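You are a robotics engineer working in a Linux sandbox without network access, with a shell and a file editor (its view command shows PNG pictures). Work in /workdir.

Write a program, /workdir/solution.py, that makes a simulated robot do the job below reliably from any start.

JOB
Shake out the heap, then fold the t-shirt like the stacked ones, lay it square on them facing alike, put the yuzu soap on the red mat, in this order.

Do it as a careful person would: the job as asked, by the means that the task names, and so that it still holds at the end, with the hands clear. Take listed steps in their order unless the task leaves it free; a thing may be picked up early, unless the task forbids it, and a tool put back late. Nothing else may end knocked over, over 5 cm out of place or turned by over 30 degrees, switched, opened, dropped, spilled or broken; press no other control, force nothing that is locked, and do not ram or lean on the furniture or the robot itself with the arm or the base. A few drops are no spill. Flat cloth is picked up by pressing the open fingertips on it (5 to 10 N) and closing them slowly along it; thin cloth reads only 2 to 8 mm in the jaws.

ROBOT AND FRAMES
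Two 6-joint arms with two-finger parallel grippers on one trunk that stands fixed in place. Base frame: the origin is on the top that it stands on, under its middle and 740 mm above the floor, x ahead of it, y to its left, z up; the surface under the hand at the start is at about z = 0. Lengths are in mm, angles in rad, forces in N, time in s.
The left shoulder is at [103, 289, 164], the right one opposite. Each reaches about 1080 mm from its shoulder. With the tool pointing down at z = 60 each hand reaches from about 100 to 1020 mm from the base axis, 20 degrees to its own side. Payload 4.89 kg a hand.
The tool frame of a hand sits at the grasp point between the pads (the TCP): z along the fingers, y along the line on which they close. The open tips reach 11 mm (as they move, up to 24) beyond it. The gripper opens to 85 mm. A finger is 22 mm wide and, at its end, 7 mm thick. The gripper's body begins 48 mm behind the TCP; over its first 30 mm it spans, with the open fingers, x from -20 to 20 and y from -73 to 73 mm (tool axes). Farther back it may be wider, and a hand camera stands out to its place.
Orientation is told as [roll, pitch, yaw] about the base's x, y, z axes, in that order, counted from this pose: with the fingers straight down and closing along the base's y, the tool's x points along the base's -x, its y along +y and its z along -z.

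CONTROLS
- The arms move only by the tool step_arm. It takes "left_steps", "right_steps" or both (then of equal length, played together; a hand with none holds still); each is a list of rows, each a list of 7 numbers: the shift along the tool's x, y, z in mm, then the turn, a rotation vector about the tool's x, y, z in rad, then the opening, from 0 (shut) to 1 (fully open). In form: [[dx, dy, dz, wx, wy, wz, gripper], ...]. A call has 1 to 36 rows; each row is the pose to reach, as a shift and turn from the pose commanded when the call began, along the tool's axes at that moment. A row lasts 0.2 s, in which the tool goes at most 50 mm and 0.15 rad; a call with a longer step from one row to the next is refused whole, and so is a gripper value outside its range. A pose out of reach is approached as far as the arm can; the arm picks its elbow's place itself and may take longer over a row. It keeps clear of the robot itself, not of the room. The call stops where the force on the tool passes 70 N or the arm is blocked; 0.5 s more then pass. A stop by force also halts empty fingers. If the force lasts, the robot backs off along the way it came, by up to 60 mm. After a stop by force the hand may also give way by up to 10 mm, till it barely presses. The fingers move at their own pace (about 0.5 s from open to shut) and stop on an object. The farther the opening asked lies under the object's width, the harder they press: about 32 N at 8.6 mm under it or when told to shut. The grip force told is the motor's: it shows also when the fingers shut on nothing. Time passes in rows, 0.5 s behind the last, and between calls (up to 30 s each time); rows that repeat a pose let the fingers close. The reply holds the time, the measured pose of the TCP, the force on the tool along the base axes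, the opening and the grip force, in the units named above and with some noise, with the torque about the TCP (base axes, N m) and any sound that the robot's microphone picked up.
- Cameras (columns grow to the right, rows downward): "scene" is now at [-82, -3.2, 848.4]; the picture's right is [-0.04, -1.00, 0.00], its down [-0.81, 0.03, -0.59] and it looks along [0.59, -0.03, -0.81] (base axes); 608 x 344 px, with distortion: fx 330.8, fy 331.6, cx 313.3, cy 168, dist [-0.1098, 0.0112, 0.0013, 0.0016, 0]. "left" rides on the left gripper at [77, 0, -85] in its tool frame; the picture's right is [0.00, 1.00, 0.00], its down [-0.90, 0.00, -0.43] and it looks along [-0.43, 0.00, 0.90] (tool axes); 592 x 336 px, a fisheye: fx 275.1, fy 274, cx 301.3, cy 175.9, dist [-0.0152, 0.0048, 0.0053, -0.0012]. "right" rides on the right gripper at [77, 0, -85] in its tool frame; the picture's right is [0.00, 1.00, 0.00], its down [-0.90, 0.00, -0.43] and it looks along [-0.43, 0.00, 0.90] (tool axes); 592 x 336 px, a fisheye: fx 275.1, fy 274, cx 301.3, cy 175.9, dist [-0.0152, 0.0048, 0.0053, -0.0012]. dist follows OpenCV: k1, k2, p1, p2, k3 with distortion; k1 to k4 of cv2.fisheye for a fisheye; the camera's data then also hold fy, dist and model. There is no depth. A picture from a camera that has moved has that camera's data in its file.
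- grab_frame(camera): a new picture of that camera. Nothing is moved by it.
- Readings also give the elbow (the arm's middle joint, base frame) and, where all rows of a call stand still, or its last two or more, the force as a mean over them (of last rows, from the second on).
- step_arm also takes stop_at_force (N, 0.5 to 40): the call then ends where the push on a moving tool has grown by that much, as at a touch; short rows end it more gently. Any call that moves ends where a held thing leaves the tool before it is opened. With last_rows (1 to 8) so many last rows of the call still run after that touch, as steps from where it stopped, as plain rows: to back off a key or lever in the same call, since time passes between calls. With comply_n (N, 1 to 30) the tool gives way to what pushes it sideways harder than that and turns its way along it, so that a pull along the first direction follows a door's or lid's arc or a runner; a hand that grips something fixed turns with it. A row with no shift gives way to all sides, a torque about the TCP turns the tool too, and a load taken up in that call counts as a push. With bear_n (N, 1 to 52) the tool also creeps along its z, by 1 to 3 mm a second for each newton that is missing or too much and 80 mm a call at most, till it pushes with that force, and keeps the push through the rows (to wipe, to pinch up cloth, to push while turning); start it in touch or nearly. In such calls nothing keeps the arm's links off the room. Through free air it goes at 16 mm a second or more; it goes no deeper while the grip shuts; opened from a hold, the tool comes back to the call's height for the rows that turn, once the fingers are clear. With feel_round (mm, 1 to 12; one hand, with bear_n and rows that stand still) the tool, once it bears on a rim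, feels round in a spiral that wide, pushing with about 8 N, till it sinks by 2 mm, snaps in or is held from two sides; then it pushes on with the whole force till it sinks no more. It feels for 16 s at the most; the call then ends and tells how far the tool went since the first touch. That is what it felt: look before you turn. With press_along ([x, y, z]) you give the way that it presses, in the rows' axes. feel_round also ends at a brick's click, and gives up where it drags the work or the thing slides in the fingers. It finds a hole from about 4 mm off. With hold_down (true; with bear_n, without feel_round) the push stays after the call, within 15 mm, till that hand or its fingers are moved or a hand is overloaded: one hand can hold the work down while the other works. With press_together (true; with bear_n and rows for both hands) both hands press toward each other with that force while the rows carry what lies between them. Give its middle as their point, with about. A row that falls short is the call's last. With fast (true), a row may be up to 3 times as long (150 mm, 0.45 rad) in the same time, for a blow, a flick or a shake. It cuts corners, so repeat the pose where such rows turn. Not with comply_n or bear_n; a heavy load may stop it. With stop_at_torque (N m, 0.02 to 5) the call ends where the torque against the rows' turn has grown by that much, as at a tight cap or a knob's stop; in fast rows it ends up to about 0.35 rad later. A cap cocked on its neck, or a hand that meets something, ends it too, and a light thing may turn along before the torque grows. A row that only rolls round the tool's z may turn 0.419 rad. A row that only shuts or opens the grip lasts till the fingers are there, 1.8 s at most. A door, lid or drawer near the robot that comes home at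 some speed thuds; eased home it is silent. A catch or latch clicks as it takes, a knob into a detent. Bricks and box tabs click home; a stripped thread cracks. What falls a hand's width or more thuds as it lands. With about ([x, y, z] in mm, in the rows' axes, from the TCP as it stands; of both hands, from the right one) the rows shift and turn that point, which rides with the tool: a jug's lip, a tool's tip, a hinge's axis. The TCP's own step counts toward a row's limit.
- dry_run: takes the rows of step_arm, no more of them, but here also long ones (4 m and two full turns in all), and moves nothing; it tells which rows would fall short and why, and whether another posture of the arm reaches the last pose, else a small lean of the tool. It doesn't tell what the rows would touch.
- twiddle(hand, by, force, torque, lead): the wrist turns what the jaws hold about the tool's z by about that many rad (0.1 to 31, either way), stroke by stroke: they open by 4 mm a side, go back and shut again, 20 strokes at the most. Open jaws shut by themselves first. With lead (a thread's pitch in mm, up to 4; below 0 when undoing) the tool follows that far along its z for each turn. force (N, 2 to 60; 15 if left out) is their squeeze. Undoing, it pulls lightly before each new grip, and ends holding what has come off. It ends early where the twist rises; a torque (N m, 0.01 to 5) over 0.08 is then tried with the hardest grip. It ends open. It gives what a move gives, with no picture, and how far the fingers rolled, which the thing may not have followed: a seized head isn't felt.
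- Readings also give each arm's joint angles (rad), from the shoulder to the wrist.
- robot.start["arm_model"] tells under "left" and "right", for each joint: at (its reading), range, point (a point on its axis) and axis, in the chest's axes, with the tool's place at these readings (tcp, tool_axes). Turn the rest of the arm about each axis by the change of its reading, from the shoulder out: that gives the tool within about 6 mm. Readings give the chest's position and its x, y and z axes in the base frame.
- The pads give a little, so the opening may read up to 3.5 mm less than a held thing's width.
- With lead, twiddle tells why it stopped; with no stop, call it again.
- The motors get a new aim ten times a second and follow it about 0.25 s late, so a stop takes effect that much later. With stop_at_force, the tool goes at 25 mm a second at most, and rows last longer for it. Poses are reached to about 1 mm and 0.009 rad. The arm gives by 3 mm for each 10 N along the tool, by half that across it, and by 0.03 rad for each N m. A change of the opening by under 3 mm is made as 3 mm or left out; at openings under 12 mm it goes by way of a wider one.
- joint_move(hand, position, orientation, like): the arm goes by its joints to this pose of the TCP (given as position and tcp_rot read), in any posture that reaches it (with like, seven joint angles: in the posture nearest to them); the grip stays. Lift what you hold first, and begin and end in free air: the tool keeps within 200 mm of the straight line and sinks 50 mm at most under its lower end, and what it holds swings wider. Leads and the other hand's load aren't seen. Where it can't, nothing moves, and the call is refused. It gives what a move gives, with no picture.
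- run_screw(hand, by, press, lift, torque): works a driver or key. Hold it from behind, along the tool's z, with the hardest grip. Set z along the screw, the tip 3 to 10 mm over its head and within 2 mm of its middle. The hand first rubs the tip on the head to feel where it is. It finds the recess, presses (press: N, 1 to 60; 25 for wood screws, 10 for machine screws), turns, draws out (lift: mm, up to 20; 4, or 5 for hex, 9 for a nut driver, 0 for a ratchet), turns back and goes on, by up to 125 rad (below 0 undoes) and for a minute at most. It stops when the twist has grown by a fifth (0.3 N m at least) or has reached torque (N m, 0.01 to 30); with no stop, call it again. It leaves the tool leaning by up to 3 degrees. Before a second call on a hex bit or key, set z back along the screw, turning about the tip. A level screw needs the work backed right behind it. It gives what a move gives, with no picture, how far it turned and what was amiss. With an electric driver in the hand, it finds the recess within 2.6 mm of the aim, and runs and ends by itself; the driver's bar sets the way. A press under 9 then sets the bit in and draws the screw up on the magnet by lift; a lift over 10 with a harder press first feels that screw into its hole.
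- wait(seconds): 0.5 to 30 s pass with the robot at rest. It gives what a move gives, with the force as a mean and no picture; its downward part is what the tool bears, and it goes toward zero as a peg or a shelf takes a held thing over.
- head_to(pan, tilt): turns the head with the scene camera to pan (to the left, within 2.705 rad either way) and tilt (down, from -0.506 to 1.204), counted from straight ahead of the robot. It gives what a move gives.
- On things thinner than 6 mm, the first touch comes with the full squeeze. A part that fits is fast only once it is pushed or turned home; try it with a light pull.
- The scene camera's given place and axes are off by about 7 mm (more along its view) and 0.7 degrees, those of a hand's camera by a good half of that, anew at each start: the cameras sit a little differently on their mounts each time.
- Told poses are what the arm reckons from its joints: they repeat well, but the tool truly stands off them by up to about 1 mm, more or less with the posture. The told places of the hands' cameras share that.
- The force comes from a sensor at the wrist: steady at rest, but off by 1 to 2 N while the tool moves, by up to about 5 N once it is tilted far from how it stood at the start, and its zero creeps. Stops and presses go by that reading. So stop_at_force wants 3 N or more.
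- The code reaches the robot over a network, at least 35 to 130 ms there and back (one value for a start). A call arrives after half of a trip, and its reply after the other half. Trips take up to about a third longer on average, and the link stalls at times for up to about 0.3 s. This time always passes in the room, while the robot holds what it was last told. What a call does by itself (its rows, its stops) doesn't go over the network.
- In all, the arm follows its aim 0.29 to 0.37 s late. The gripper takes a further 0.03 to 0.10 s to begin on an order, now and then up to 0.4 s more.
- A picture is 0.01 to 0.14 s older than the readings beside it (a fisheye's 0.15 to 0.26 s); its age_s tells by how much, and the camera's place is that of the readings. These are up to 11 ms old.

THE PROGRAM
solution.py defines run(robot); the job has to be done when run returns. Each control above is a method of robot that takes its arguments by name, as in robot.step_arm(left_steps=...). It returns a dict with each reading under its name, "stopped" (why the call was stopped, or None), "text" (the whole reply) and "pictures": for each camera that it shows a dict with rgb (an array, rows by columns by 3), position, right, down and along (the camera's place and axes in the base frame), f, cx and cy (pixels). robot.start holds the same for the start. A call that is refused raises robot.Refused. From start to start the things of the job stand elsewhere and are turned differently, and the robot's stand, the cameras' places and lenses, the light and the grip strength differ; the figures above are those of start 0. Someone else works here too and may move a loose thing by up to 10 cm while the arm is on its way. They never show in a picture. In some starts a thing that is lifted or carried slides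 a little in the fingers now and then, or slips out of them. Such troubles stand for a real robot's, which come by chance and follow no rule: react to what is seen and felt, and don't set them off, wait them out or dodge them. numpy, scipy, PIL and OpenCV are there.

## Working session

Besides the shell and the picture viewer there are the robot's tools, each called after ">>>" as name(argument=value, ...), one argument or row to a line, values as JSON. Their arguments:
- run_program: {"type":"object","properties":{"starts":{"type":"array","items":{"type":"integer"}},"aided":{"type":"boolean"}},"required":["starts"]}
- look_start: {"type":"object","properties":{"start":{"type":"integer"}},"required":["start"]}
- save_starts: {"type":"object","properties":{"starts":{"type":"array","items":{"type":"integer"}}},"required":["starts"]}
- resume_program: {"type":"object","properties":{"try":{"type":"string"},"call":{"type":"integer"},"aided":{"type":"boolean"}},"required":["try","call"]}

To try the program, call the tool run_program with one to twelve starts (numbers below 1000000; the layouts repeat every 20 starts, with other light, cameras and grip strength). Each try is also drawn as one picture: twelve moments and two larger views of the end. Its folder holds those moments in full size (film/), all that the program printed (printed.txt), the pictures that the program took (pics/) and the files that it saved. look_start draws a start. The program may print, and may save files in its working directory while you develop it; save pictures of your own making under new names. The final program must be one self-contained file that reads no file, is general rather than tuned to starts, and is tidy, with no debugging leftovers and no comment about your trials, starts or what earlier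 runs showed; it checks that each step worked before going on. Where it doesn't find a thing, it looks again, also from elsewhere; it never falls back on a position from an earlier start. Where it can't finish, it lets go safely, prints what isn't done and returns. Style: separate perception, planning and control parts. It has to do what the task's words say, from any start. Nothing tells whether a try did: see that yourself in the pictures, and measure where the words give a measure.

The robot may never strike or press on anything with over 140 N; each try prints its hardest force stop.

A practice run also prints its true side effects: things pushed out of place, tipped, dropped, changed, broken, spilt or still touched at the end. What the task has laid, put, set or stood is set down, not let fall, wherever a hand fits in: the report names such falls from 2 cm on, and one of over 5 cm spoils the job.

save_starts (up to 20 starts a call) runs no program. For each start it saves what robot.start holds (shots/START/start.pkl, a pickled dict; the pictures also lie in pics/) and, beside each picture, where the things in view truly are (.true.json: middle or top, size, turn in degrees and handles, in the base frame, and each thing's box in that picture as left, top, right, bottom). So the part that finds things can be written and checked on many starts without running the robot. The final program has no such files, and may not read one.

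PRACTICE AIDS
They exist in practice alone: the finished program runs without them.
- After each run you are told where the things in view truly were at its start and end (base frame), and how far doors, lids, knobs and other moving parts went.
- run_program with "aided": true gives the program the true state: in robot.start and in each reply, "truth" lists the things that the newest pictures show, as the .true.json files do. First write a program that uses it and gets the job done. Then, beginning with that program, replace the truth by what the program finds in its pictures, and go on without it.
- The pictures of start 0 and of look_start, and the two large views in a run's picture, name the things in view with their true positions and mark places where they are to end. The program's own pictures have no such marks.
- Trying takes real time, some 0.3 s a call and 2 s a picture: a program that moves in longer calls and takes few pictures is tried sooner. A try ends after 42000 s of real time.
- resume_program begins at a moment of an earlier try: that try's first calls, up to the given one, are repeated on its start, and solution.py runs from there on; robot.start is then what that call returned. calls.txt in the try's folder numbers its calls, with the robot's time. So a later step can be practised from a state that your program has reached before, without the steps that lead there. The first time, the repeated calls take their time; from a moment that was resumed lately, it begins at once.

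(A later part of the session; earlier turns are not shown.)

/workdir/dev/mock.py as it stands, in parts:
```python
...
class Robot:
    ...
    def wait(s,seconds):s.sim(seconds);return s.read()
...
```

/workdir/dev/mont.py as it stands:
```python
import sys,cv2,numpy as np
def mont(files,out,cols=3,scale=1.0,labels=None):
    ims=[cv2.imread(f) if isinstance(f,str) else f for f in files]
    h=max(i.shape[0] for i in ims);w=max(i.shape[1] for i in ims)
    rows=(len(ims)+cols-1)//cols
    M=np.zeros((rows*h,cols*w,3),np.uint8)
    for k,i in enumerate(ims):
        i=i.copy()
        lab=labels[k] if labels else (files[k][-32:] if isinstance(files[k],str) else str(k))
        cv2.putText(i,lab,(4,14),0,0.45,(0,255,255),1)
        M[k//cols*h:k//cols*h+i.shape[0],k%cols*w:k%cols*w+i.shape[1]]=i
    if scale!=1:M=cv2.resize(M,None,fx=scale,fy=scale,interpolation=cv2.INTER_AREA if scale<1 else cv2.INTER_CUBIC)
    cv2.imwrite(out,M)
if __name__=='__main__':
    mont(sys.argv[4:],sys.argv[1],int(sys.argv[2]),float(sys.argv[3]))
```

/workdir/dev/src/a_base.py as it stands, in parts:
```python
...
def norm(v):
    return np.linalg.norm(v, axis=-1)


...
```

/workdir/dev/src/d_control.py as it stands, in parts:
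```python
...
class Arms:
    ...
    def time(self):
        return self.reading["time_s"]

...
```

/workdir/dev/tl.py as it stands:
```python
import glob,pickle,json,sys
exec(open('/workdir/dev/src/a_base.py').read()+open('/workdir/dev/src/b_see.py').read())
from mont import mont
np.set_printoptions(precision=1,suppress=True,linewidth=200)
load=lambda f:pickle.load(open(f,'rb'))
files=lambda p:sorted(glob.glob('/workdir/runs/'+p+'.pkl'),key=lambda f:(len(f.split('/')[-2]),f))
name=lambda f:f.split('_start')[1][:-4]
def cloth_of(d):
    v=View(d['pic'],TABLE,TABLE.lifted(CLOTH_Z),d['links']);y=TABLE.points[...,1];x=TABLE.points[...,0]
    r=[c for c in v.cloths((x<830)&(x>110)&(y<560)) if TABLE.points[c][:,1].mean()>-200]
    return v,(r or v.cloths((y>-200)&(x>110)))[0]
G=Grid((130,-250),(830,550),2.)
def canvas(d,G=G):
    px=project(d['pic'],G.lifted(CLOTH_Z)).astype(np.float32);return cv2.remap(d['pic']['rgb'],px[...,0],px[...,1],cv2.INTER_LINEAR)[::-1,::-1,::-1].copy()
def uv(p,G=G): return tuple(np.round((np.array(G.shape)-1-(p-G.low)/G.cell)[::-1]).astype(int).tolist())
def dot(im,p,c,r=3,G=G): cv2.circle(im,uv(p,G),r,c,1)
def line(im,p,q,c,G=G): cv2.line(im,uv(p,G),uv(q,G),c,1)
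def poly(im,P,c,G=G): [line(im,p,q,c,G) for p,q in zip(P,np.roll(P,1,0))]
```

View /workdir/dev/a.png

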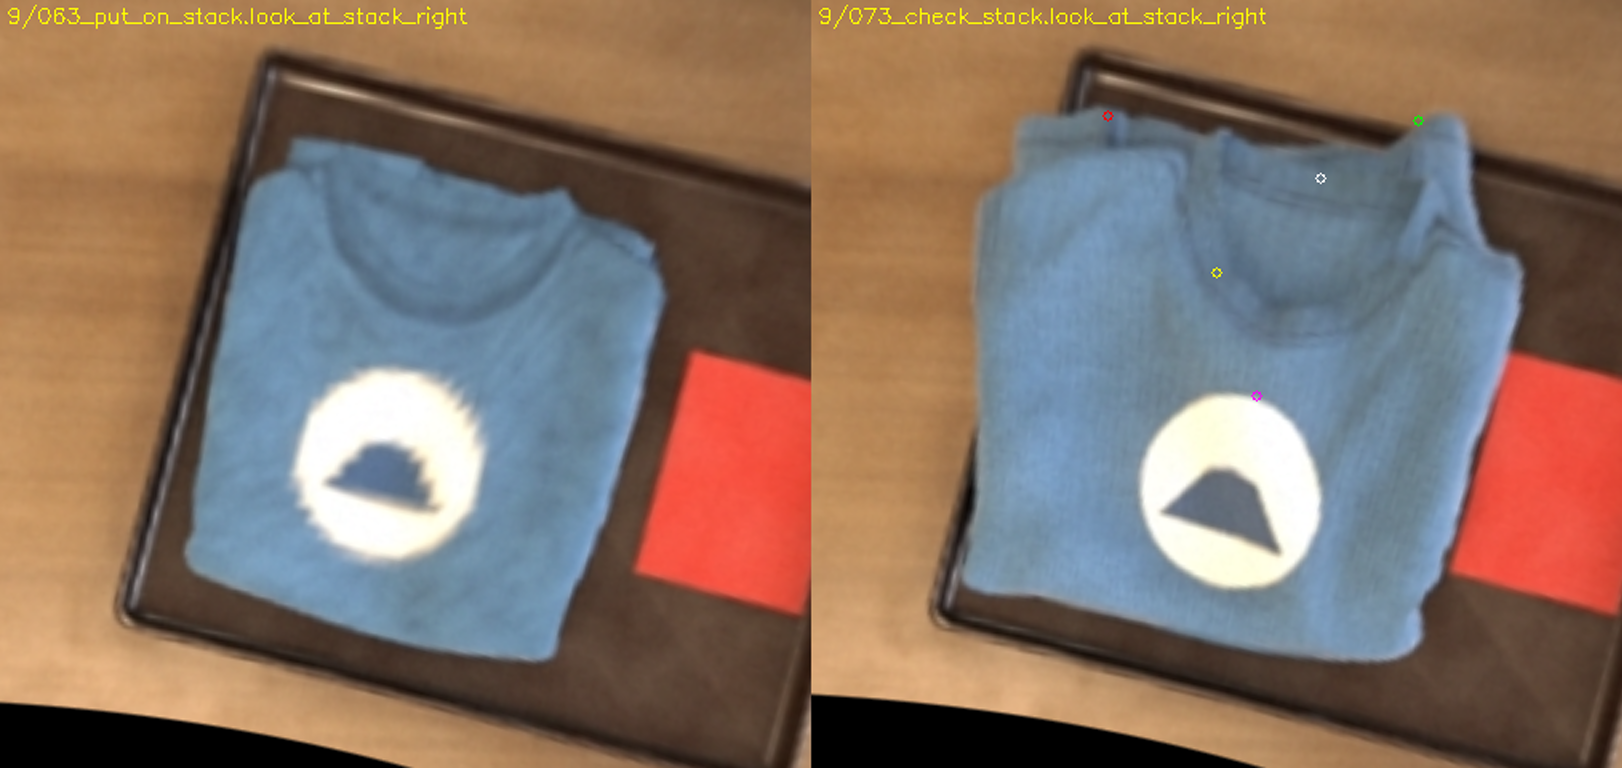

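View /workdir/dev/b.png

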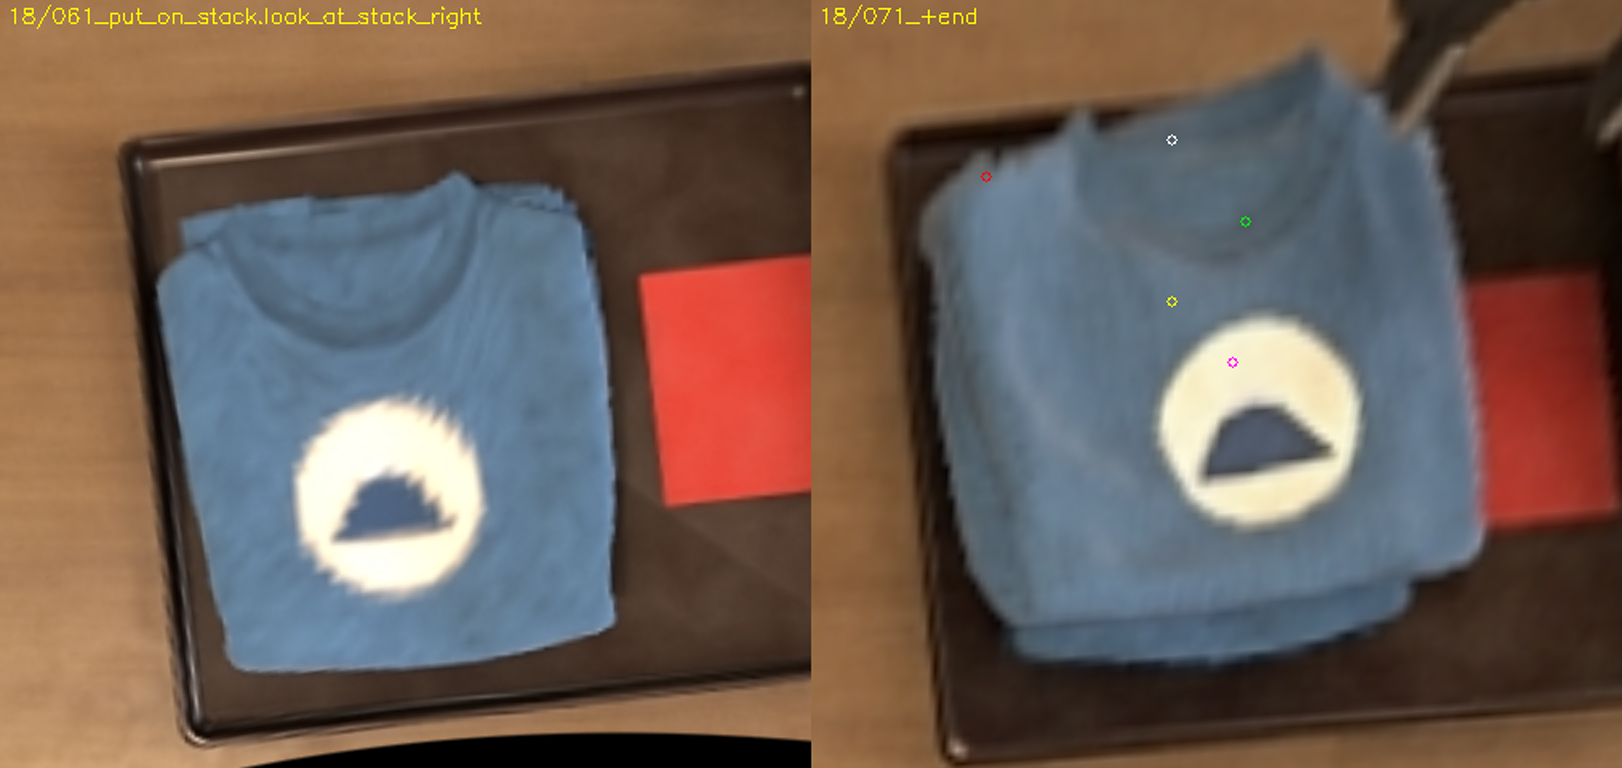

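View /workdir/runs/007_start9/film.png

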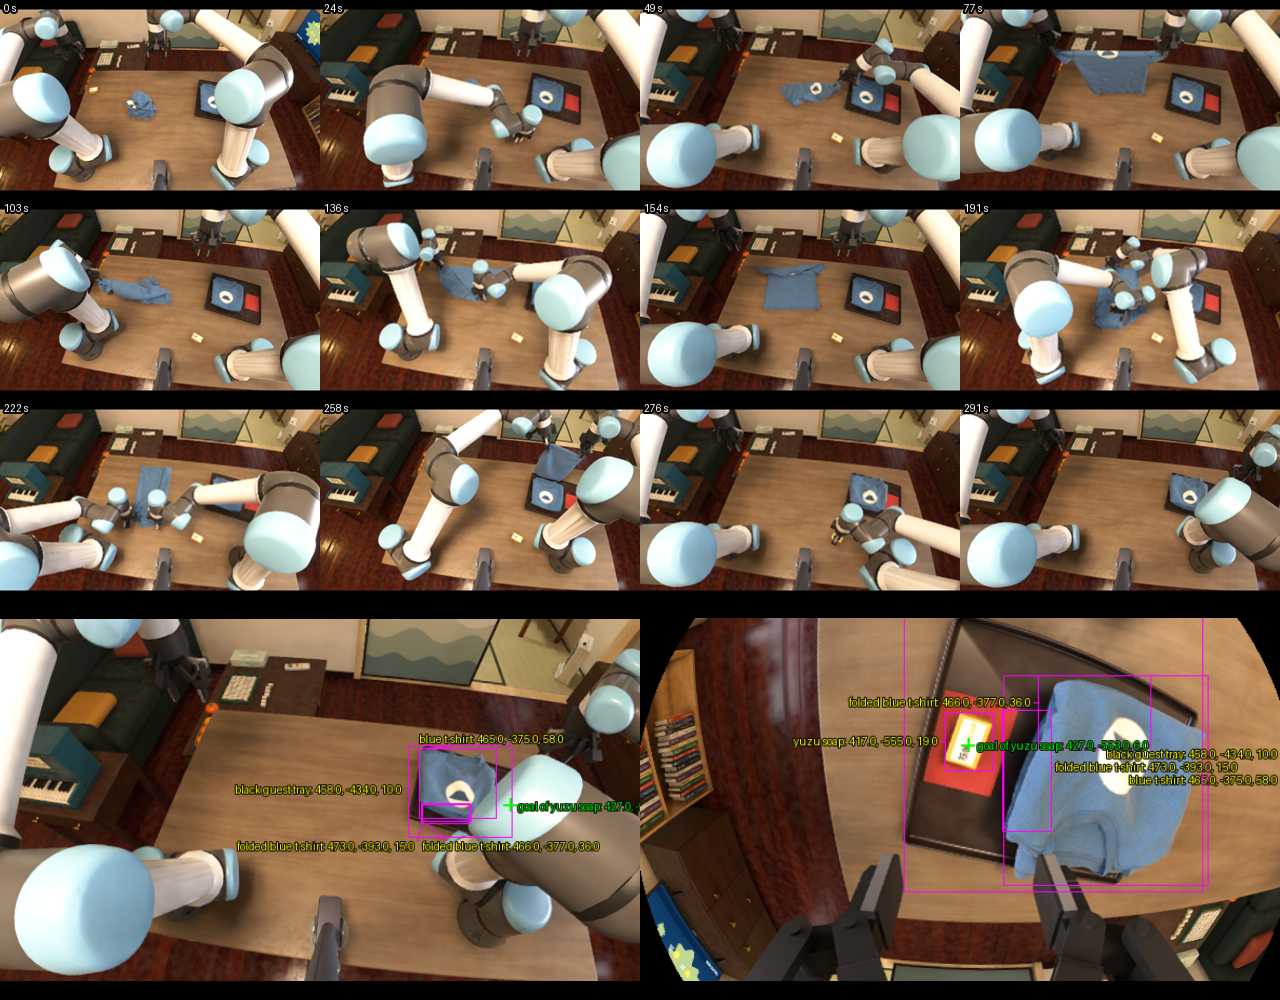

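```bash
cd /workdir/dev; cat > t.py <<'E'
from tl import *
for s in (9,10,12,17,18,19):
    for f in files(f'007_start{s}/*look_at_shirt_scene')+files(f'007_start{s}/*end_scene'):
        if 'fold' in f or 'put_on' in f or 'end' in f:
            t=load(f)['truth']['blue t-shirt'];c=np.array(t['corners'])
            print(name(f)[:30],t['centre'],t['top_z'],t['lies_open'],norm(c[:,:2]-np.roll(c[:,:2],1,0)))
E
python3 t.py; grep -h "fold.*pinch l" ../runs/007_start{9,12,17,18}/log.txt | awk 'NR%4==0' | cut -c1-200; head -20 ../runs/007_start18/calls.txt; wc -l ../runs/007_start18/calls.txt; ls ../runs/007_start18 | grep -v pkl
```

```text
9/d036_fold_sides.look_at_shir [423.0, 106.0, 5.0] 31.0 0.9 [338.2 390.6 460.6 367.3]
9/d044_fold_sides.look_at_shir [424.0, 85.0, 6.0] 43.0 0.74 [271.  459.  330.2 368.3]
9/d052_fold_in_half.look_at_sh [426.0, 115.0, 8.0] 42.0 0.55 [219.1 457.5 150.8 493.5]
9/d062_put_on_stack.look_at_sh [549.0, 113.0, 13.0] 48.0 0.3 [226.1 219.2 210.7 241.1]
9/d080_+end_scene [465.0, -375.0, 58.0] 86.0 0.31 [218.2 228.6 206.5 252.9]
10/d034_fold_sides.look_at_shi [419.0, 107.0, 5.0] 29.0 0.93 [344.1 376.6 463.2 382.9]
10/d042_fold_sides.look_at_shi [421.0, 89.0, 6.0] 32.0 0.77 [292.3 447.7 342.9 382.6]
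10/d050_fold_in_half.look_at_s [421.0, 114.0, 8.0] 35.0 0.58 [216.  449.5 209.3 462.2]
10/d058_put_on_stack.look_at_s [331.0, 110.0, 12.0] 43.0 0.3 [220.1 218.4 200.  216.1]
10/d078_+end_scene [441.0, -406.0, 42.0] 81.0 0.38 [201.1 351.2 116.  281.8]
12/d039_fold_sides.look_at_shi [423.0, 109.0, 4.0] 24.0 0.94 [347.1 399.8 476.7 392.7]
12/d047_fold_sides.look_at_shi [424.0, 90.0, 6.0] 35.0 0.79 [291.1 454.6 368.6 393.2]
12/d055_fold_in_half.look_at_s [424.0, 118.0, 7.0] 35.0 0.59 [225.1 458.4 199.1 468.1]
12/d063_+end_scene [544.0, 116.0, 14.0] 45.0 0.31 [225.1 241.5 221.3 234.3]
17/d034_fold_sides.look_at_shi [421.0, 112.0, 5.0] 33.0 0.94 [338.1 393.4 474.1 397. ]
17/d042_fold_sides.look_at_shi [423.0, 88.0, 6.0] 33.0 0.77 [272.  463.7 347.9 397. ]
17/d050_fold_in_half.look_at_s [422.0, 110.0, 8.0] 42.0 0.59 [216.1 464.6 204.4 456.2]
17/d058_put_on_stack.look_at_s [546.0, 115.0, 13.0] 48.0 0.31 [218.1 236.1 230.2 221.7]
17/d078_+end_scene [428.0, -364.0, 58.0] 95.0 0.29 [222.7 224.8 184.1 217.4]
18/d034_fold_sides.look_at_shi [427.0, 115.0, 4.0] 29.0 0.95 [347.2 379.1 507.3 380.3]
18/d042_fold_sides.look_at_shi [428.0, 97.0, 5.0] 28.0 0.8 [301.2 446.  377.5 384. ]
18/d050_fold_in_half.look_at_s [430.0, 126.0, 7.0] 36.0 0.59 [223.  448.  199.9 467.7]
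18/d060_put_on_stack.look_at_s [564.0, 125.0, 12.0] 42.0 0.31 [224.  208.2 227.  228.1]
18/d071_+end_scene [446.0, -327.0, 60.0] 94.0 0.3 [216.5 214.  215.6 207.7]
19/d033_fold_sides.look_at_shi [422.0, 112.0, 4.0] 40.0 0.94 [334.  397.6 473.1 393. ]
19/d041_fold_sides.look_at_shi [421.0, 89.0, 6.0] 30.0 0.76 [460.4 366.6 384.2 268.7]
19/d049_fold_in_half.look_at_s [423.0, 109.0, 7.0] 36.0 0.61 [461.6 215.  462.3 226. ]
19/d068_+end_scene [553.0, 135.0, 7.0] 46.0 0.75 [493.5 338.8 351.  379.8]
  t=188.4 real=2980 fold_sides.fold.pinch l:[294. 309.  27.] F[0. 2. 7.] w2.9 r:[659. 262.  27.] F[0. 2. 7.] w2.4 
  t=203.3 real=3223 fold_sides.fold.pinch l:[665. -39.  26.] F[-0. -2.  7.] w1.9 r:[310. -63.  27.] F[ 0. -3.  9.] w5.5 
  t=218.2 real=3526 fold_in_half.fold.pinch l:[252. 219.  26.] F[-2. -1.  6.] w1.7 r:[228.  50.  28.] F[-3. -0.  9.] w2.9 
  t=225.0 real=3799 fold_in_half.fold.pinch l:[251. 219.  26.] F[-2.  0.  6.] w0.0 r:[228.  50.  28.] F[-2. -0.  9.] w2.9 
  t=231.8 real=4077 fold_in_half.fold.pinch l:[260. 198.  28.] F[-3. -0.  9.] w5.3 r:[228.  50.  28.] F[-3. -0.  9.] w2.9 
  t=237.1 real=4239 fold_sides.fold.pinch l:[280. 299.  28.] F[-1.  2.  6.] w3.2 r:[659. 266.  27.] F[-0.  2.  8.] w2.4 
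  t=253.0 real=4505 fold_sides.fold.pinch l:[669. -35.  27.] F[-1. -1.  6.] w2.4 r:[ 309. -123.   26.] F[ 1. -2.  9.] w2.0 
  t=269.2 real=4775 fold_in_half.fold.pinch l:[238. 196.  26.] F[-4.  0. 15.] w2.4 r:[242.  24.  28.] F[-3.  1.  9.] w3.2 
  t=193.6 real=2945 fold_sides.fold.pinch l:[277. 301.  26.] F[-0.  2.  6.] w2.9 r:[655. 267.  27.] F[-1.  3.  9.] w3.1 
  t=209.9 real=3227 fold_sides.fold.pinch l:[668. -27.  27.] F[ 1. -2.  7.] w4.7 r:[ 304. -110.   27.] F[-0. -2.  6.] w2.3 
  t=225.9 real=3563 fold_in_half.fold.pinch l:[234. 182.  28.] F[-2. -0.  7.] w5.2 r:[250.  11.  28.] F[-4.  1.  9.] w6.5 
  t=196.3 real=2858 fold_sides.fold.pinch l:[306. 345.  26.] F[-1.  3. 11.] w2.2 r:[664. 255.  27.] F[0. 1. 6.] w3.2 
  t=211.9 real=3089 fold_sides.fold.pinch l:[662. -34.  26.] F[-0. -3.  8.] w2.9 r:[ 303. -107.   26.] F[ 1. -2.  7.] w2.9 
  t=228.9 real=3419 fold_in_half.fold.pinch l:[258. 220.  28.] F[-3. -0. 10.] w0.4 r:[246.  35.  28.] F[-2.  1.  8.] w5.8 
  t=235.8 real=3683 fold_in_half.fold.pinch l:[266. 225.  29.] F[-2. -0.  8.] w0.0 r:[246.  35.  28.] F[-2.  1.  8.] w5.8 
  t=242.7 real=3921 fold_in_half.fold.pinch l:[277. 225.  29.] F[-3.  0.  8.] w3.2 r:[246.  35.  28.] F[-2.  0.  8.] w5.8 
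1 2.0 s step_arm
2 3.3 s head_to
3 3.5 s grab_frame
4 5.8 s step_arm
5 5.9 s grab_frame
6 6.1 s grab_frame
7 8.4 s step_arm
8 8.6 s grab_frame
9 11.8 s step_arm
10 11.9 s grab_frame
11 13.3 s step_arm
12 13.4 s grab_frame
13 14.4 s step_arm
14 16.7 s step_arm
15 18.5 s step_arm
16 25.3 s step_arm
17 27.0 s step_arm
18 28.8 s step_arm
19 31.9 s step_arm
20 32.1 s grab_frame
181 ../runs/007_start18/calls.txt
calls.txt
film
film.png
log.txt
pics
printed.txt
solution.py
```

```bash
cd /workdir/dev; grep -A22 "PIC d052_fold_in_half" ../runs/007_start9/log.txt | cut -c1-220;  grep -A22 "PIC d050_fold_in_half" ../runs/007_start18/log.txt | cut -c1-220; set -f; python3 pv.py a.png 4 1.5 plan:150:-30:370:280:1:8 '007_start9/*fold_in_half.fold.pinch*' '007_start18/*fold_in_half.fold.pinch*' '007_start12/*fold_in_half.fold.pinch*' '007_start17/*fold_in_half.fold.pinch*'
```

```text
PIC d052_fold_in_half.look_at_shirt_scene 0.55 [[672.0, 169.0, 7.0], [675.0, 44.0, 17.0], [318.0, 108.0, 27.0], [289.0, 100.0, 11.0]] [200.0, 104.0, 3.0]
= measure_body (([440.09 137.71] [-1.    0.02] 476.43 207.61) 37.55)
= end_pinches {l:([252.49 219.  ] [-1.    0.02] [0.02 1.  ] 30.00) r:([234.98  68.61] [-1.    0.02] [-0.02 -1.  ] 30.00)}
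  t=212.6 real=3413 fold_in_half.fold.pinch l:[227. 219. 192.] F[0. 0. 0.] w48.5 r:[210.  70. 191.] F[ 0.  0. -0.] w48.0 
  t=214.1 real=3417 fold_in_half.fold.pinch l:[227. 219. 112.] F[0. 0. 0.] w48.5 r:[210.  70. 112.] F[ 0. -0.  1.] w48.0 
PIC d053_fold_in_half.fold.pinch_left
= refit [252.49 219.  ] -> [0. 0.]
PIC d054_fold_in_half.fold.pinch_right
= refit [234.98  68.61] -> [ -5.03 -18.86]
  t=215.7 real=3440 fold_in_half.fold.pinch l:[228. 219.  26.] F[0. 0. 2.] w48.5 r:[205.  50.  26.] F[-1.  0.  4.] w48.5 
  t=218.2 real=3526 fold_in_half.fold.pinch l:[252. 219.  26.] F[-2. -1.  6.] w1.7 r:[228.  50.  28.] F[-3. -0.  9.] w2.9 
  t=219.4 real=3581 fold_in_half.fold.pinch l:[227. 220.  30.] F[ 0. -0. -0.] w48.5 r:[228.  50.  28.] F[-2. -1.  9.] w2.9 
  t=220.9 real=3645 fold_in_half.fold.pinch l:[227. 219. 110.] F[ 0. -0. -0.] w48.5 r:[228.  50.  28.] F[-2. -1.  9.] w2.9 
PIC d055_fold_in_half.fold.pinch_left
= refit [252.49 219.  ] -> None
  t=222.4 real=3705 fold_in_half.fold.pinch l:[228. 220.  25.] F[0. 0. 1.] w48.5 r:[228.  50.  28.] F[-3. -1.  9.] w2.9 
  t=225.0 real=3799 fold_in_half.fold.pinch l:[251. 219.  26.] F[-2.  0.  6.] w0.0 r:[228.  50.  28.] F[-2. -0.  9.] w2.9 
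  t=226.1 real=3844 fold_in_half.fold.pinch l:[228. 220.  29.] F[ 0. -0. -0.] w47.5 r:[228.  50.  28.] F[-2. -0.  9.] w2.9 
  t=227.7 real=3901 fold_in_half.fold.pinch l:[228. 219. 109.] F[-0.  0. -1.] w47.5 r:[228.  50.  28.] F[-2. -1.  9.] w2.9 
PIC d056_fold_in_half.fold.pinch_left
= refit [252.49 219.  ] -> [  8.48 -21.17]
  t=229.1 real=3958 fold_in_half.fold.pinch l:[235. 198.  26.] F[-0.  0.  3.] w48.0 r:[228.  50.  28.] F[-3. -0.  9.] w2.9 
  t=231.8 real=4077 fold_in_half.fold.pinch l:[260. 198.  28.] F[-3. -0.  9.] w5.3 r:[228.  50.  28.] F[-3. -0.  9.] w2.9 
PIC d050_fold_in_half.look_at_shirt_scene 0.59 [[681.0, 196.0, 12.0], [676.0, 81.0, 15.0], [302.0, 165.0, 23.0], [315.0, 112.0, 11.0]] [205.0, 127.0, 2.0]
= measure_body (([456.64 128.53] [-1.    0.01] 477.49 220.04) 10.00)
= end_pinches {l:([272.51 226.5 ] [-1.    0.01] [0.01 1.  ] 30.00) r:([264.99  43.48] [-1.    0.01] [-0.01 -1.  ] 30.00)}
  t=223.1 real=3304 fold_in_half.fold.pinch l:[248. 228. 191.] F[-0. -0.  0.] w47.9 r:[240.  44. 191.] F[0. 0. 0.] w48.2 
  t=224.7 real=3307 fold_in_half.fold.pinch l:[248. 228. 110.] F[-0. -0.  0.] w47.9 r:[240.  44. 111.] F[-0. -0. -0.] w48.2 
PIC d051_fold_in_half.fold.pinch_left
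= refit [272.51 226.5 ] -> [-12.5  -6.1]
PIC d052_fold_in_half.fold.pinch_right
= refit [264.99  43.48] -> [-17.02  -8.47]
  t=226.4 real=3330 fold_in_half.fold.pinch l:[235. 221.  26.] F[-1.  0.  4.] w47.9 r:[223.  35.  26.] F[-0. -0.  2.] w48.2 
  t=228.9 real=3419 fold_in_half.fold.pinch l:[258. 220.  28.] F[-3. -0. 10.] w0.4 r:[246.  35.  28.] F[-2.  1.  8.] w5.8 
  t=230.1 real=3460 fold_in_half.fold.pinch l:[235. 221.  28.] F[ 0. -1.  0.] w48.2 r:[246.  35.  28.] F[-2.  0.  8.] w5.8 
  t=231.7 real=3519 fold_in_half.fold.pinch l:[235. 221. 108.] F[-0. -0.  0.] w48.2 r:[246.  35.  28.] F[-2.  0.  8.] w5.8 
PIC d053_fold_in_half.fold.pinch_left
= refit [260.02 220.4 ] -> [7.06 4.44]
  t=233.3 real=3576 fold_in_half.fold.pinch l:[242. 225.  26.] F[-0.  0.  3.] w48.2 r:[246.  35.  28.] F[-2.  1.  8.] w5.8 
  t=235.8 real=3683 fold_in_half.fold.pinch l:[266. 225.  29.] F[-2. -0.  8.] w0.0 r:[246.  35.  28.] F[-2.  1.  8.] w5.8 
  t=237.0 real=3726 fold_in_half.fold.pinch l:[243. 225.  28.] F[ 0. -0.  0.] w49.0 r:[246.  35.  28.] F[-2.  0.  8.] w5.8 
  t=238.6 real=3771 fold_in_half.fold.pinch l:[242. 225. 109.] F[ 0. -1. -0.] w49.0 r:[246.  35.  28.] F[-2.  0.  8.] w5.8 
PIC d054_fold_in_half.fold.pinch_left
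= refit [267.08 224.85] -> [11.49 -0.06]
  t=240.2 real=3822 fold_in_half.fold.pinch l:[253. 225.  26.] F[-1. -0.  5.] w49.0 r:[247.  35.  28.] F[-2.  1.  8.] w5.8 
  t=242.7 real=3921 fold_in_half.fold.pinch l:[277. 225.  29.] F[-3.  0.  8.] w3.2 r:[246.  35.  28.] F[-2.  0.  8.] w5.8 
```

View /workdir/dev/a.png

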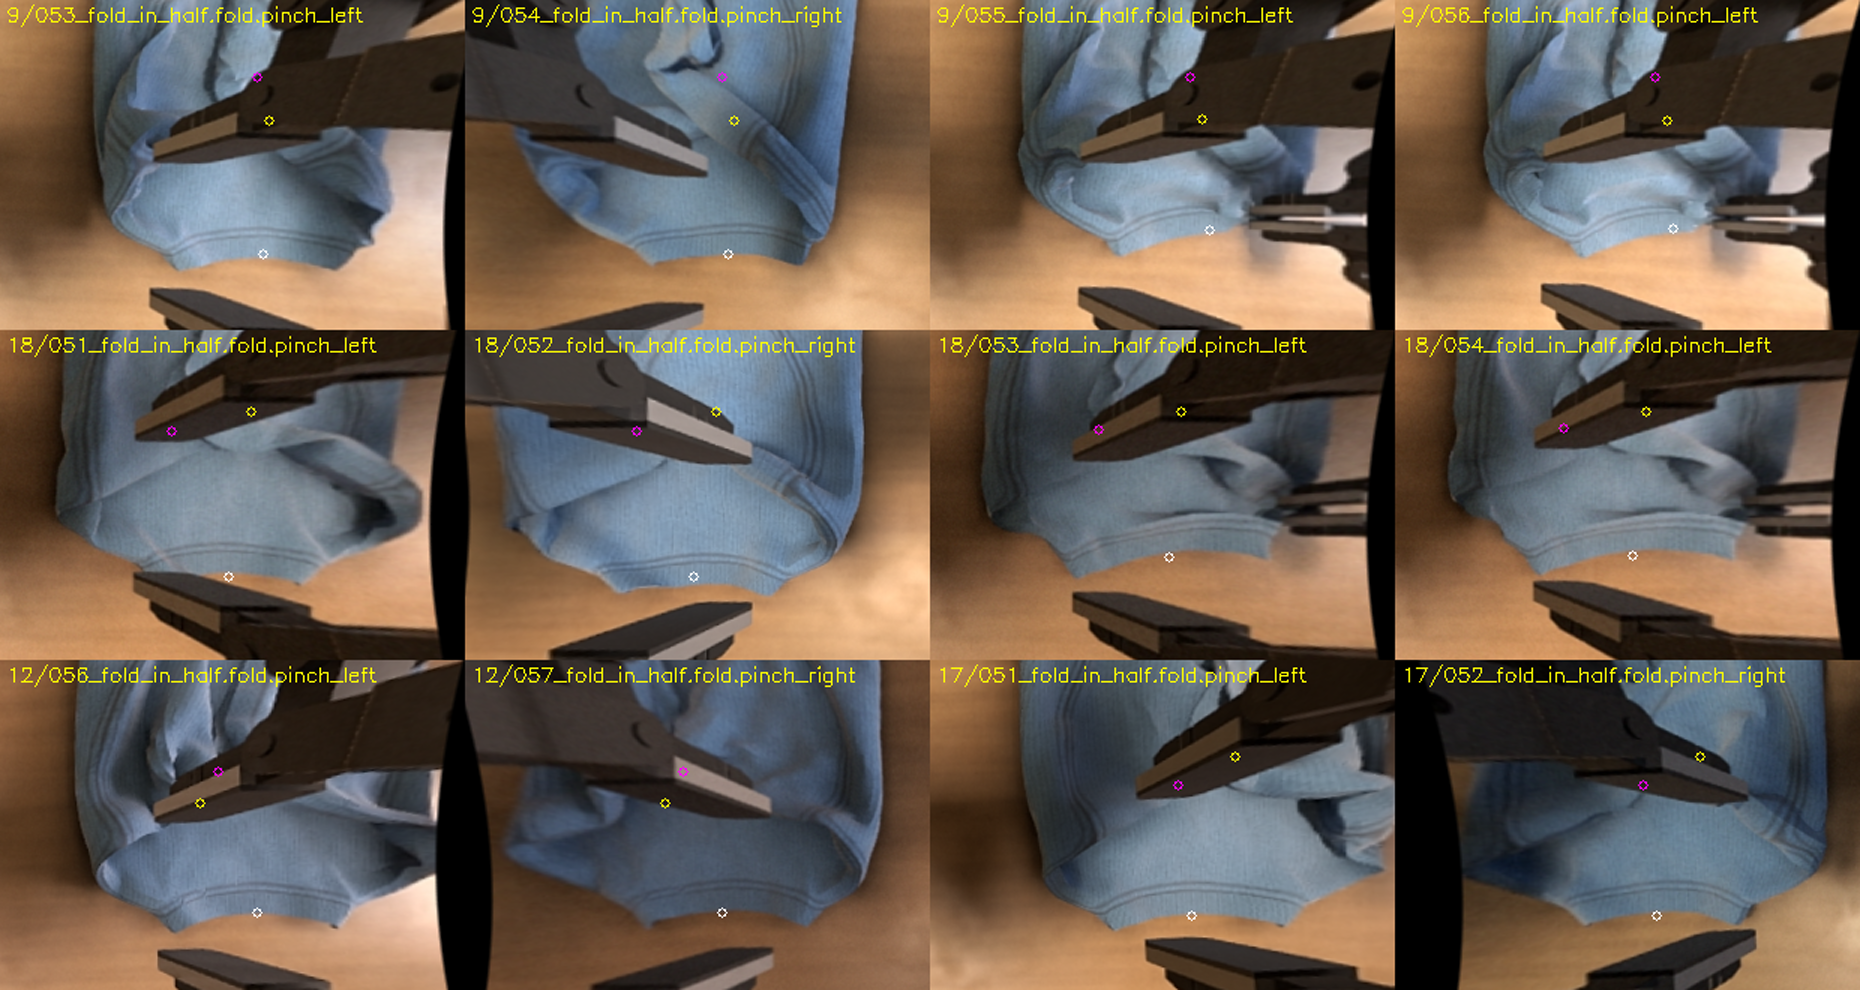

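```bash
cd /workdir
cp solution.py dev/old/solution007.py; cat > solution.py <<'E'
import time
def run(robot):
    t=time.time(); print('begin',time.strftime('%X'), sorted(robot.start))
    robot.wait(seconds=15)
    print('end',time.strftime('%X'))
E
```

```text
(no output)
```

>>> resume_program(
  try="007_start18",
  call=12,
  aided=true,
)

```text
start 18: the program ran to its end; ended at 29 s after 1 calls; force stops 0; side effects: none; picture: runs/008_start18/film.png
truly, at the start (base frame, mm): blue t-shirt middle [431.0, 128.0, 37.0], its own corners (two of the hem, then the upper outer ends) [[426.0, 55.0, 3.0], [410.0, 141.0, 20.0], [532.0, 142.0, 1.0], [353.0, 75.0, 1.0]], the middle of its top edge [481.0, 220.0, 3.0], 17% lying open; yuzu soap middle [651.0, 272.0, 12.0], turned -111.0 degrees; red mat top [466.0, -503.0, 6.0], turned -84.0 degrees; folded blue t-shirt middle [441.0, -324.0, 36.0], turned -83.0 degrees; folded blue t-shirt middle [455.0, -325.0, 15.0], turned -86.0 degrees; black guest tray middle [453.0, -381.0, 10.0], turned -84.0 degrees
truly, at the end (base frame, mm): blue t-shirt middle [431.0, 128.0, 37.0], its own corners (two of the hem, then the upper outer ends) [[426.0, 55.0, 3.0], [410.0, 141.0, 20.0], [532.0, 142.0, 1.0], [353.0, 75.0, 1.0]], the middle of its top edge [481.0, 220.0, 3.0], 17% lying open; yuzu soap middle [651.0, 272.0, 12.0], turned -111.0 degrees; red mat top [466.0, -503.0, 6.0], turned -84.0 degrees; folded blue t-shirt middle [441.0, -324.0, 36.0], turned -83.0 degrees; empty plastic bottle middle [874.0, 426.0, -260.0], turned -1.0 degrees
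begin 17:47:05 ['arm_model', 'chest axes', 'chest position', 'head pan, tilt', 'left_elbow', 'left_ft_force', 'left_grip_force', 'left_gripper_width', 'left_joint angles', 'left_position', 'left_tcp_rot', 'left_wrist_torque', 'pictures', 'right_elbow', 'right_ft_force', 'right_grip_force', 'right_gripper_width', 'right_joint angles', 'right_position', 'right_tcp_rot', 'right_wrist_torque', 'stopped', 'taken', 'text', 'time_s', 'truth']
end 17:47:26
```

>>> resume_program(
  try="007_start17",
  call=12,
  aided=true,
)

```text
start 17: the program ran to its end; ended at 29 s after 1 calls; force stops 0; side effects: none; picture: runs/009_start17/film.png
truly, at the start (base frame, mm): blue t-shirt middle [428.0, 148.0, 37.0], its own corners (two of the hem, then the upper outer ends) [[426.0, 74.0, 3.0], [406.0, 159.0, 20.0], [528.0, 166.0, 1.0], [353.0, 91.0, 1.0]], the middle of its top edge [473.0, 242.0, 3.0], 17% lying open; yuzu soap middle [688.0, 464.0, 12.0], turned -124.0 degrees; red mat top [525.0, -473.0, 6.0], turned -71.0 degrees; folded blue t-shirt middle [461.0, -305.0, 36.0], turned -70.0 degrees; folded blue t-shirt middle [474.0, -302.0, 15.0], turned -73.0 degrees
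truly, at the end (base frame, mm): blue t-shirt middle [428.0, 148.0, 37.0], its own corners (two of the hem, then the upper outer ends) [[426.0, 74.0, 3.0], [406.0, 159.0, 20.0], [528.0, 166.0, 1.0], [353.0, 91.0, 1.0]], the middle of its top edge [473.0, 242.0, 3.0], 17% lying open; yuzu soap middle [688.0, 464.0, 12.0], turned -124.0 degrees; red mat top [525.0, -473.0, 6.0], turned -71.0 degrees; empty plastic bottle middle [856.0, 466.0, -260.0], turned 2.0 degrees; empty can middle [842.0, 586.0, -299.0], turned 2.0 degrees; folded blue t-shirt middle [461.0, -305.0, 36.0], turned -70.0 degrees
begin 17:48:27 ['arm_model', 'chest axes', 'chest position', 'head pan, tilt', 'left_elbow', 'left_ft_force', 'left_grip_force', 'left_gripper_width', 'left_joint angles', 'left_position', 'left_tcp_rot', 'left_wrist_torque', 'pictures', 'right_elbow', 'right_ft_force', 'right_grip_force', 'right_gripper_width', 'right_joint angles', 'right_position', 'right_tcp_rot', 'right_wrist_torque', 'stopped', 'taken', 'text', 'time_s', 'truth']
end 17:48:52
```

```bash
ls /workdir/runs | tail -4
```

```text
007_start8
007_start9
008_start18
009_start17
```

```bash
cd /workdir/dev; set -f; python3 pv.py a.png 6 0.82 plan:200:-230:780:520:2 '007_start*/*by_sleeves.look_at_shirt_scene'; set +f; ls ../runs/005_start0/*.pkl | xargs -n1 basename | tr '\n' ' '; cat mont.py
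```

```text
d001_soap_left.pkl d002_stack_right.pkl d003_soaplow_left.pkl d004_soapset_left.pkl d005_heap_scene.pkl d006_aheap_left.pkl d007_atrail0_scene.pkl d008_atrail0_right.pkl d009_atip0_right.pkl d010_atrail1_scene.pkl d011_atrail1_left.pkl d012_atip1_left.pkl d013_adiag_hang_scene.pkl d014_adiag_laid_scene.pkl d015_adiag_survey_left.pkl d016_adiag_survey_right.pkl d017_adiag_survey_scene.pkl d018_c0hem_hover_left.pkl d019_c0hem_hover_right.pkl d020_c0hem_held_left.pkl d021_c0hem_held_right.pkl d022_c0hem_hang_scene.pkl d023_c0hem_laid_scene.pkl d024_c0hem_survey_left.pkl d025_c0hem_survey_right.pkl d026_c0hem_survey_scene.pkl d027_c1sleeves_hover_left.pkl d028_c1sleeves_hover_right.pkl d029_c1sleeves_held_left.pkl d030_c1sleeves_held_right.pkl d031_c1sleeves_hang_scene.pkl d032_c1sleeves_laid_scene.pkl d033_c1sleeves_survey_left.pkl d034_c1sleeves_survey_right.pkl d035_c1sleeves_survey_scene.pkl d036_c2hem_hover_left.pkl d037_c2hem_hover_right.pkl d038_c2hem_held_left.pkl d039_c2hem_held_right.pkl d040_c2hem_hang_scene.pkl d041_c2hem_laid_scene.pkl d042_c2hem_survey_left.pkl d043_c2hem_survey_right.pkl d044_c2hem_survey_scene.pkl d045_side0_hover_left.pkl d046_side0_hover_right.pkl d047_side0_held_left.pkl d048_side0_held_right.pkl d049_side0_over_scene.pkl d050_side0_survey_left.pkl d051_side0_survey_right.pkl d052_side0_survey_scene.pkl d053_side1_hover_left.pkl d054_side1_hover_right.pkl d055_side1_held_left.pkl d056_side1_held_right.pkl d057_side1_over_scene.pkl d058_side1_survey_left.pkl d059_side1_survey_right.pkl d060_side1_survey_scene.pkl d061_half_hover_left.pkl d062_half_hover_right.pkl d063_half_held_left.pkl d064_half_held_right.pkl d065_half_over_scene.pkl d066_half_survey_left.pkl d067_half_survey_right.pkl d068_half_survey_scene.pkl d069_packet_hover_right.pkl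 d070_packet_held_right.pkl d071_packet_up_scene.pkl d072_packet_over_scene.pkl d073_packet_down_scene.pkl d074_final_right.pkl d075_final_scene.pkl import sys,cv2,numpy as np
def mont(files,out,cols=3,scale=1.0,labels=None):
    ims=[cv2.imread(f) if isinstance(f,str) else f for f in files]
    h=max(i.shape[0] for i in ims);w=max(i.shape[1] for i in ims)
    rows=(len(ims)+cols-1)//cols
    M=np.zeros((rows*h,cols*w,3),np.uint8)
    for k,i in enumerate(ims):
        i=i.copy()
        lab=labels[k] if labels else (files[k][-32:] if isinstance(files[k],str) else str(k))
        cv2.putText(i,lab,(4,14),0,0.45,(0,255,255),1)
        M[k//cols*h:k//cols*h+i.shape[0],k%cols*w:k%cols*w+i.shape[1]]=i
    if scale!=1:M=cv2.resize(M,None,fx=scale,fy=scale,interpolation=cv2.INTER_AREA if scale<1 else cv2.INTER_CUBIC)
    cv2.imwrite(out,M)
if __name__=='__main__':
    mont(sys.argv[4:],sys.argv[1],int(sys.argv[2]),float(sys.argv[3]))
```

View /workdir/dev/a.png

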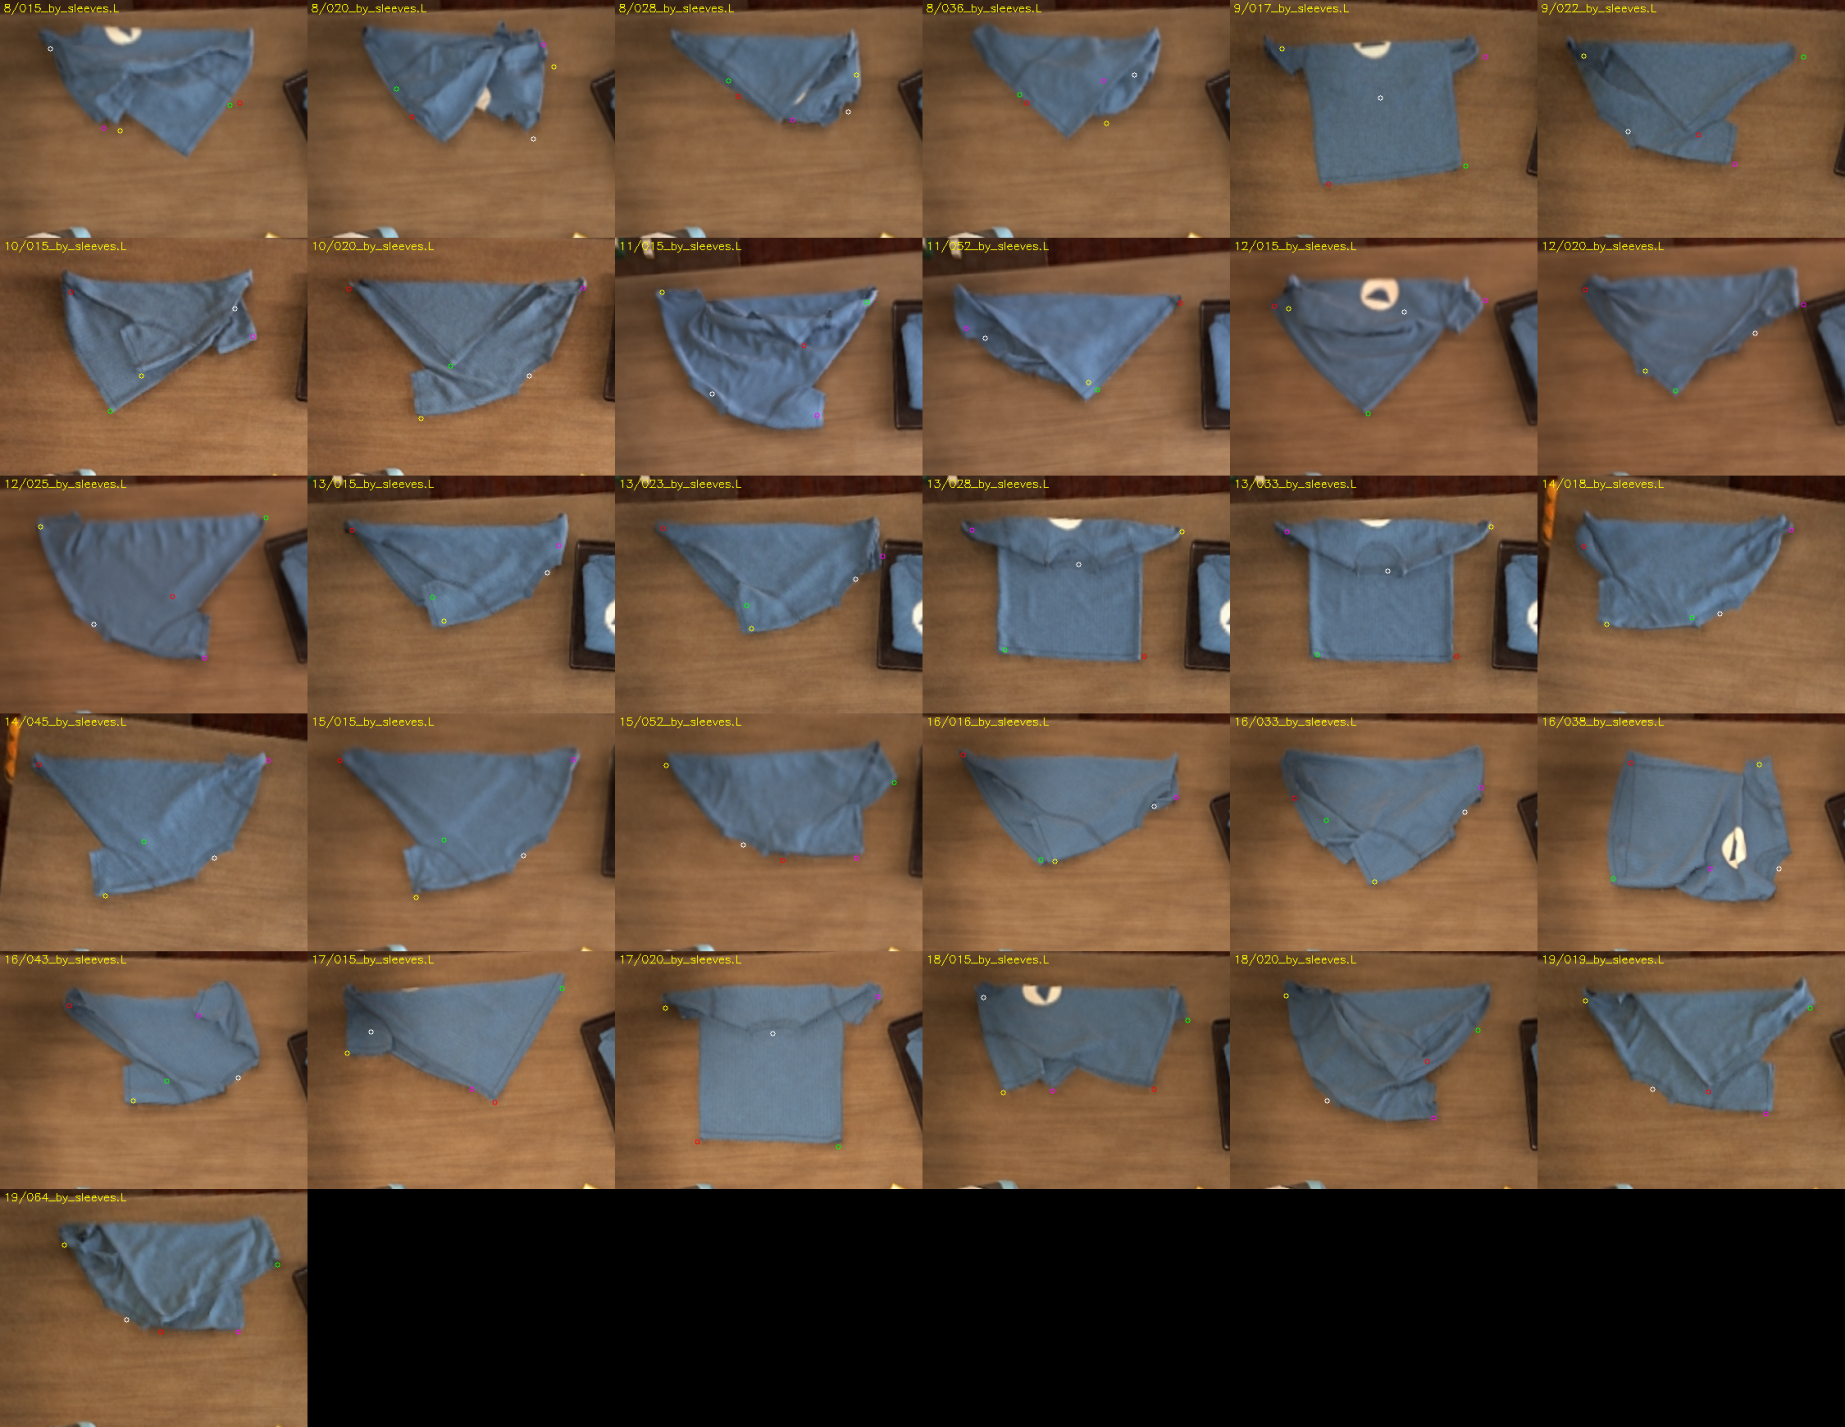

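```bash
cd /workdir/dev; set +f; ls ../runs/007_start14/*.pkl | xargs -n1 basename | sed -n 18,52p | tr '\n' ' '; ls ../runs/007_start1[0-9]/*hem.look_at*.pkl ../runs/007_start1[0-9]/d*_look_at_shirt*.pkl ../runs/007_start9/d*_look_at_shirt*.pkl; set -f; python3 pv.py a.png 6 0.82 plan:130:-230:780:520:2 '007_start*/d???_look_at_shirt_scene' '007_start14/*fold_sides.look_at_shirt_scene' '005_start*/*sleeves_survey_scene'
```

```text
d018_spread_by_sleeves.look_at_shirt_scene.pkl d019_spread_by_sleeves.pinch_left.pkl d020_spread_by_sleeves.pinch_right.pkl d021_spread_by_sleeves+hang_scene.pkl d022_look_at_shirt_scene.pkl d023_spread_by_hem.pinch_left.pkl d024_spread_by_hem.pinch_right.pkl d025_spread_by_hem+held_left.pkl d026_spread_by_hem+held_right.pkl d027_spread_by_hem+hang_scene.pkl d028_spread_by_hem_scene.pkl d029_spread_by_hem.lay+down_scene.pkl d030_spread_by_hem.lay+down_left.pkl d031_spread_by_hem.lay+down_right.pkl d032_fold_sides.look_at_shirt_scene.pkl d033_fold_sides.spread_by_hem.pinch_left.pkl d034_fold_sides.spread_by_hem.pinch_right.pkl d035_fold_sides.spread_by_hem+held_left.pkl d036_fold_sides.spread_by_hem+held_right.pkl d037_fold_sides.spread_by_hem+hang_scene.pkl d038_shake_out.look_at_shirt_scene.pkl d039_shake_out.spread_across.pinch_right.pkl d040_shake_out.spread_across.trail_scene.pkl d041_shake_out.spread_across.pinch_left.pkl d042_shake_out.spread_across.trail_scene.pkl d043_shake_out.spread_across.pinch_right.pkl d044_shake_out.spread_across+hang_scene.pkl d045_spread_by_sleeves.look_at_shirt_scene.pkl d046_spread_by_sleeves.pinch_left.pkl d047_spread_by_sleeves.pinch_right.pkl d048_spread_by_sleeves+hang_scene.pkl d049_look_at_shirt_scene.pkl d050_spread_by_hem.pinch_left.pkl d051_spread_by_hem.pinch_right.pkl d052_spread_by_hem+held_left.pkl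 ../runs/007_start10/d024_look_at_shirt_scene.pkl
../runs/007_start11/d019_look_at_shirt_scene.pkl
../runs/007_start12/d029_look_at_shirt_scene.pkl
../runs/007_start14/d022_look_at_shirt_scene.pkl
../runs/007_start14/d049_look_at_shirt_scene.pkl
../runs/007_start15/d019_look_at_shirt_scene.pkl
../runs/007_start15/d056_look_at_shirt_scene.pkl
../runs/007_start16/d020_look_at_shirt_scene.pkl
../runs/007_start17/d024_look_at_shirt_scene.pkl
../runs/007_start18/d024_look_at_shirt_scene.pkl
../runs/007_start19/d023_look_at_shirt_scene.pkl
../runs/007_start9/d026_look_at_shirt_scene.pklls: cannot access '../runs/007_start1[0-9]/*hem.look_at*.pkl': No such file or directory
```

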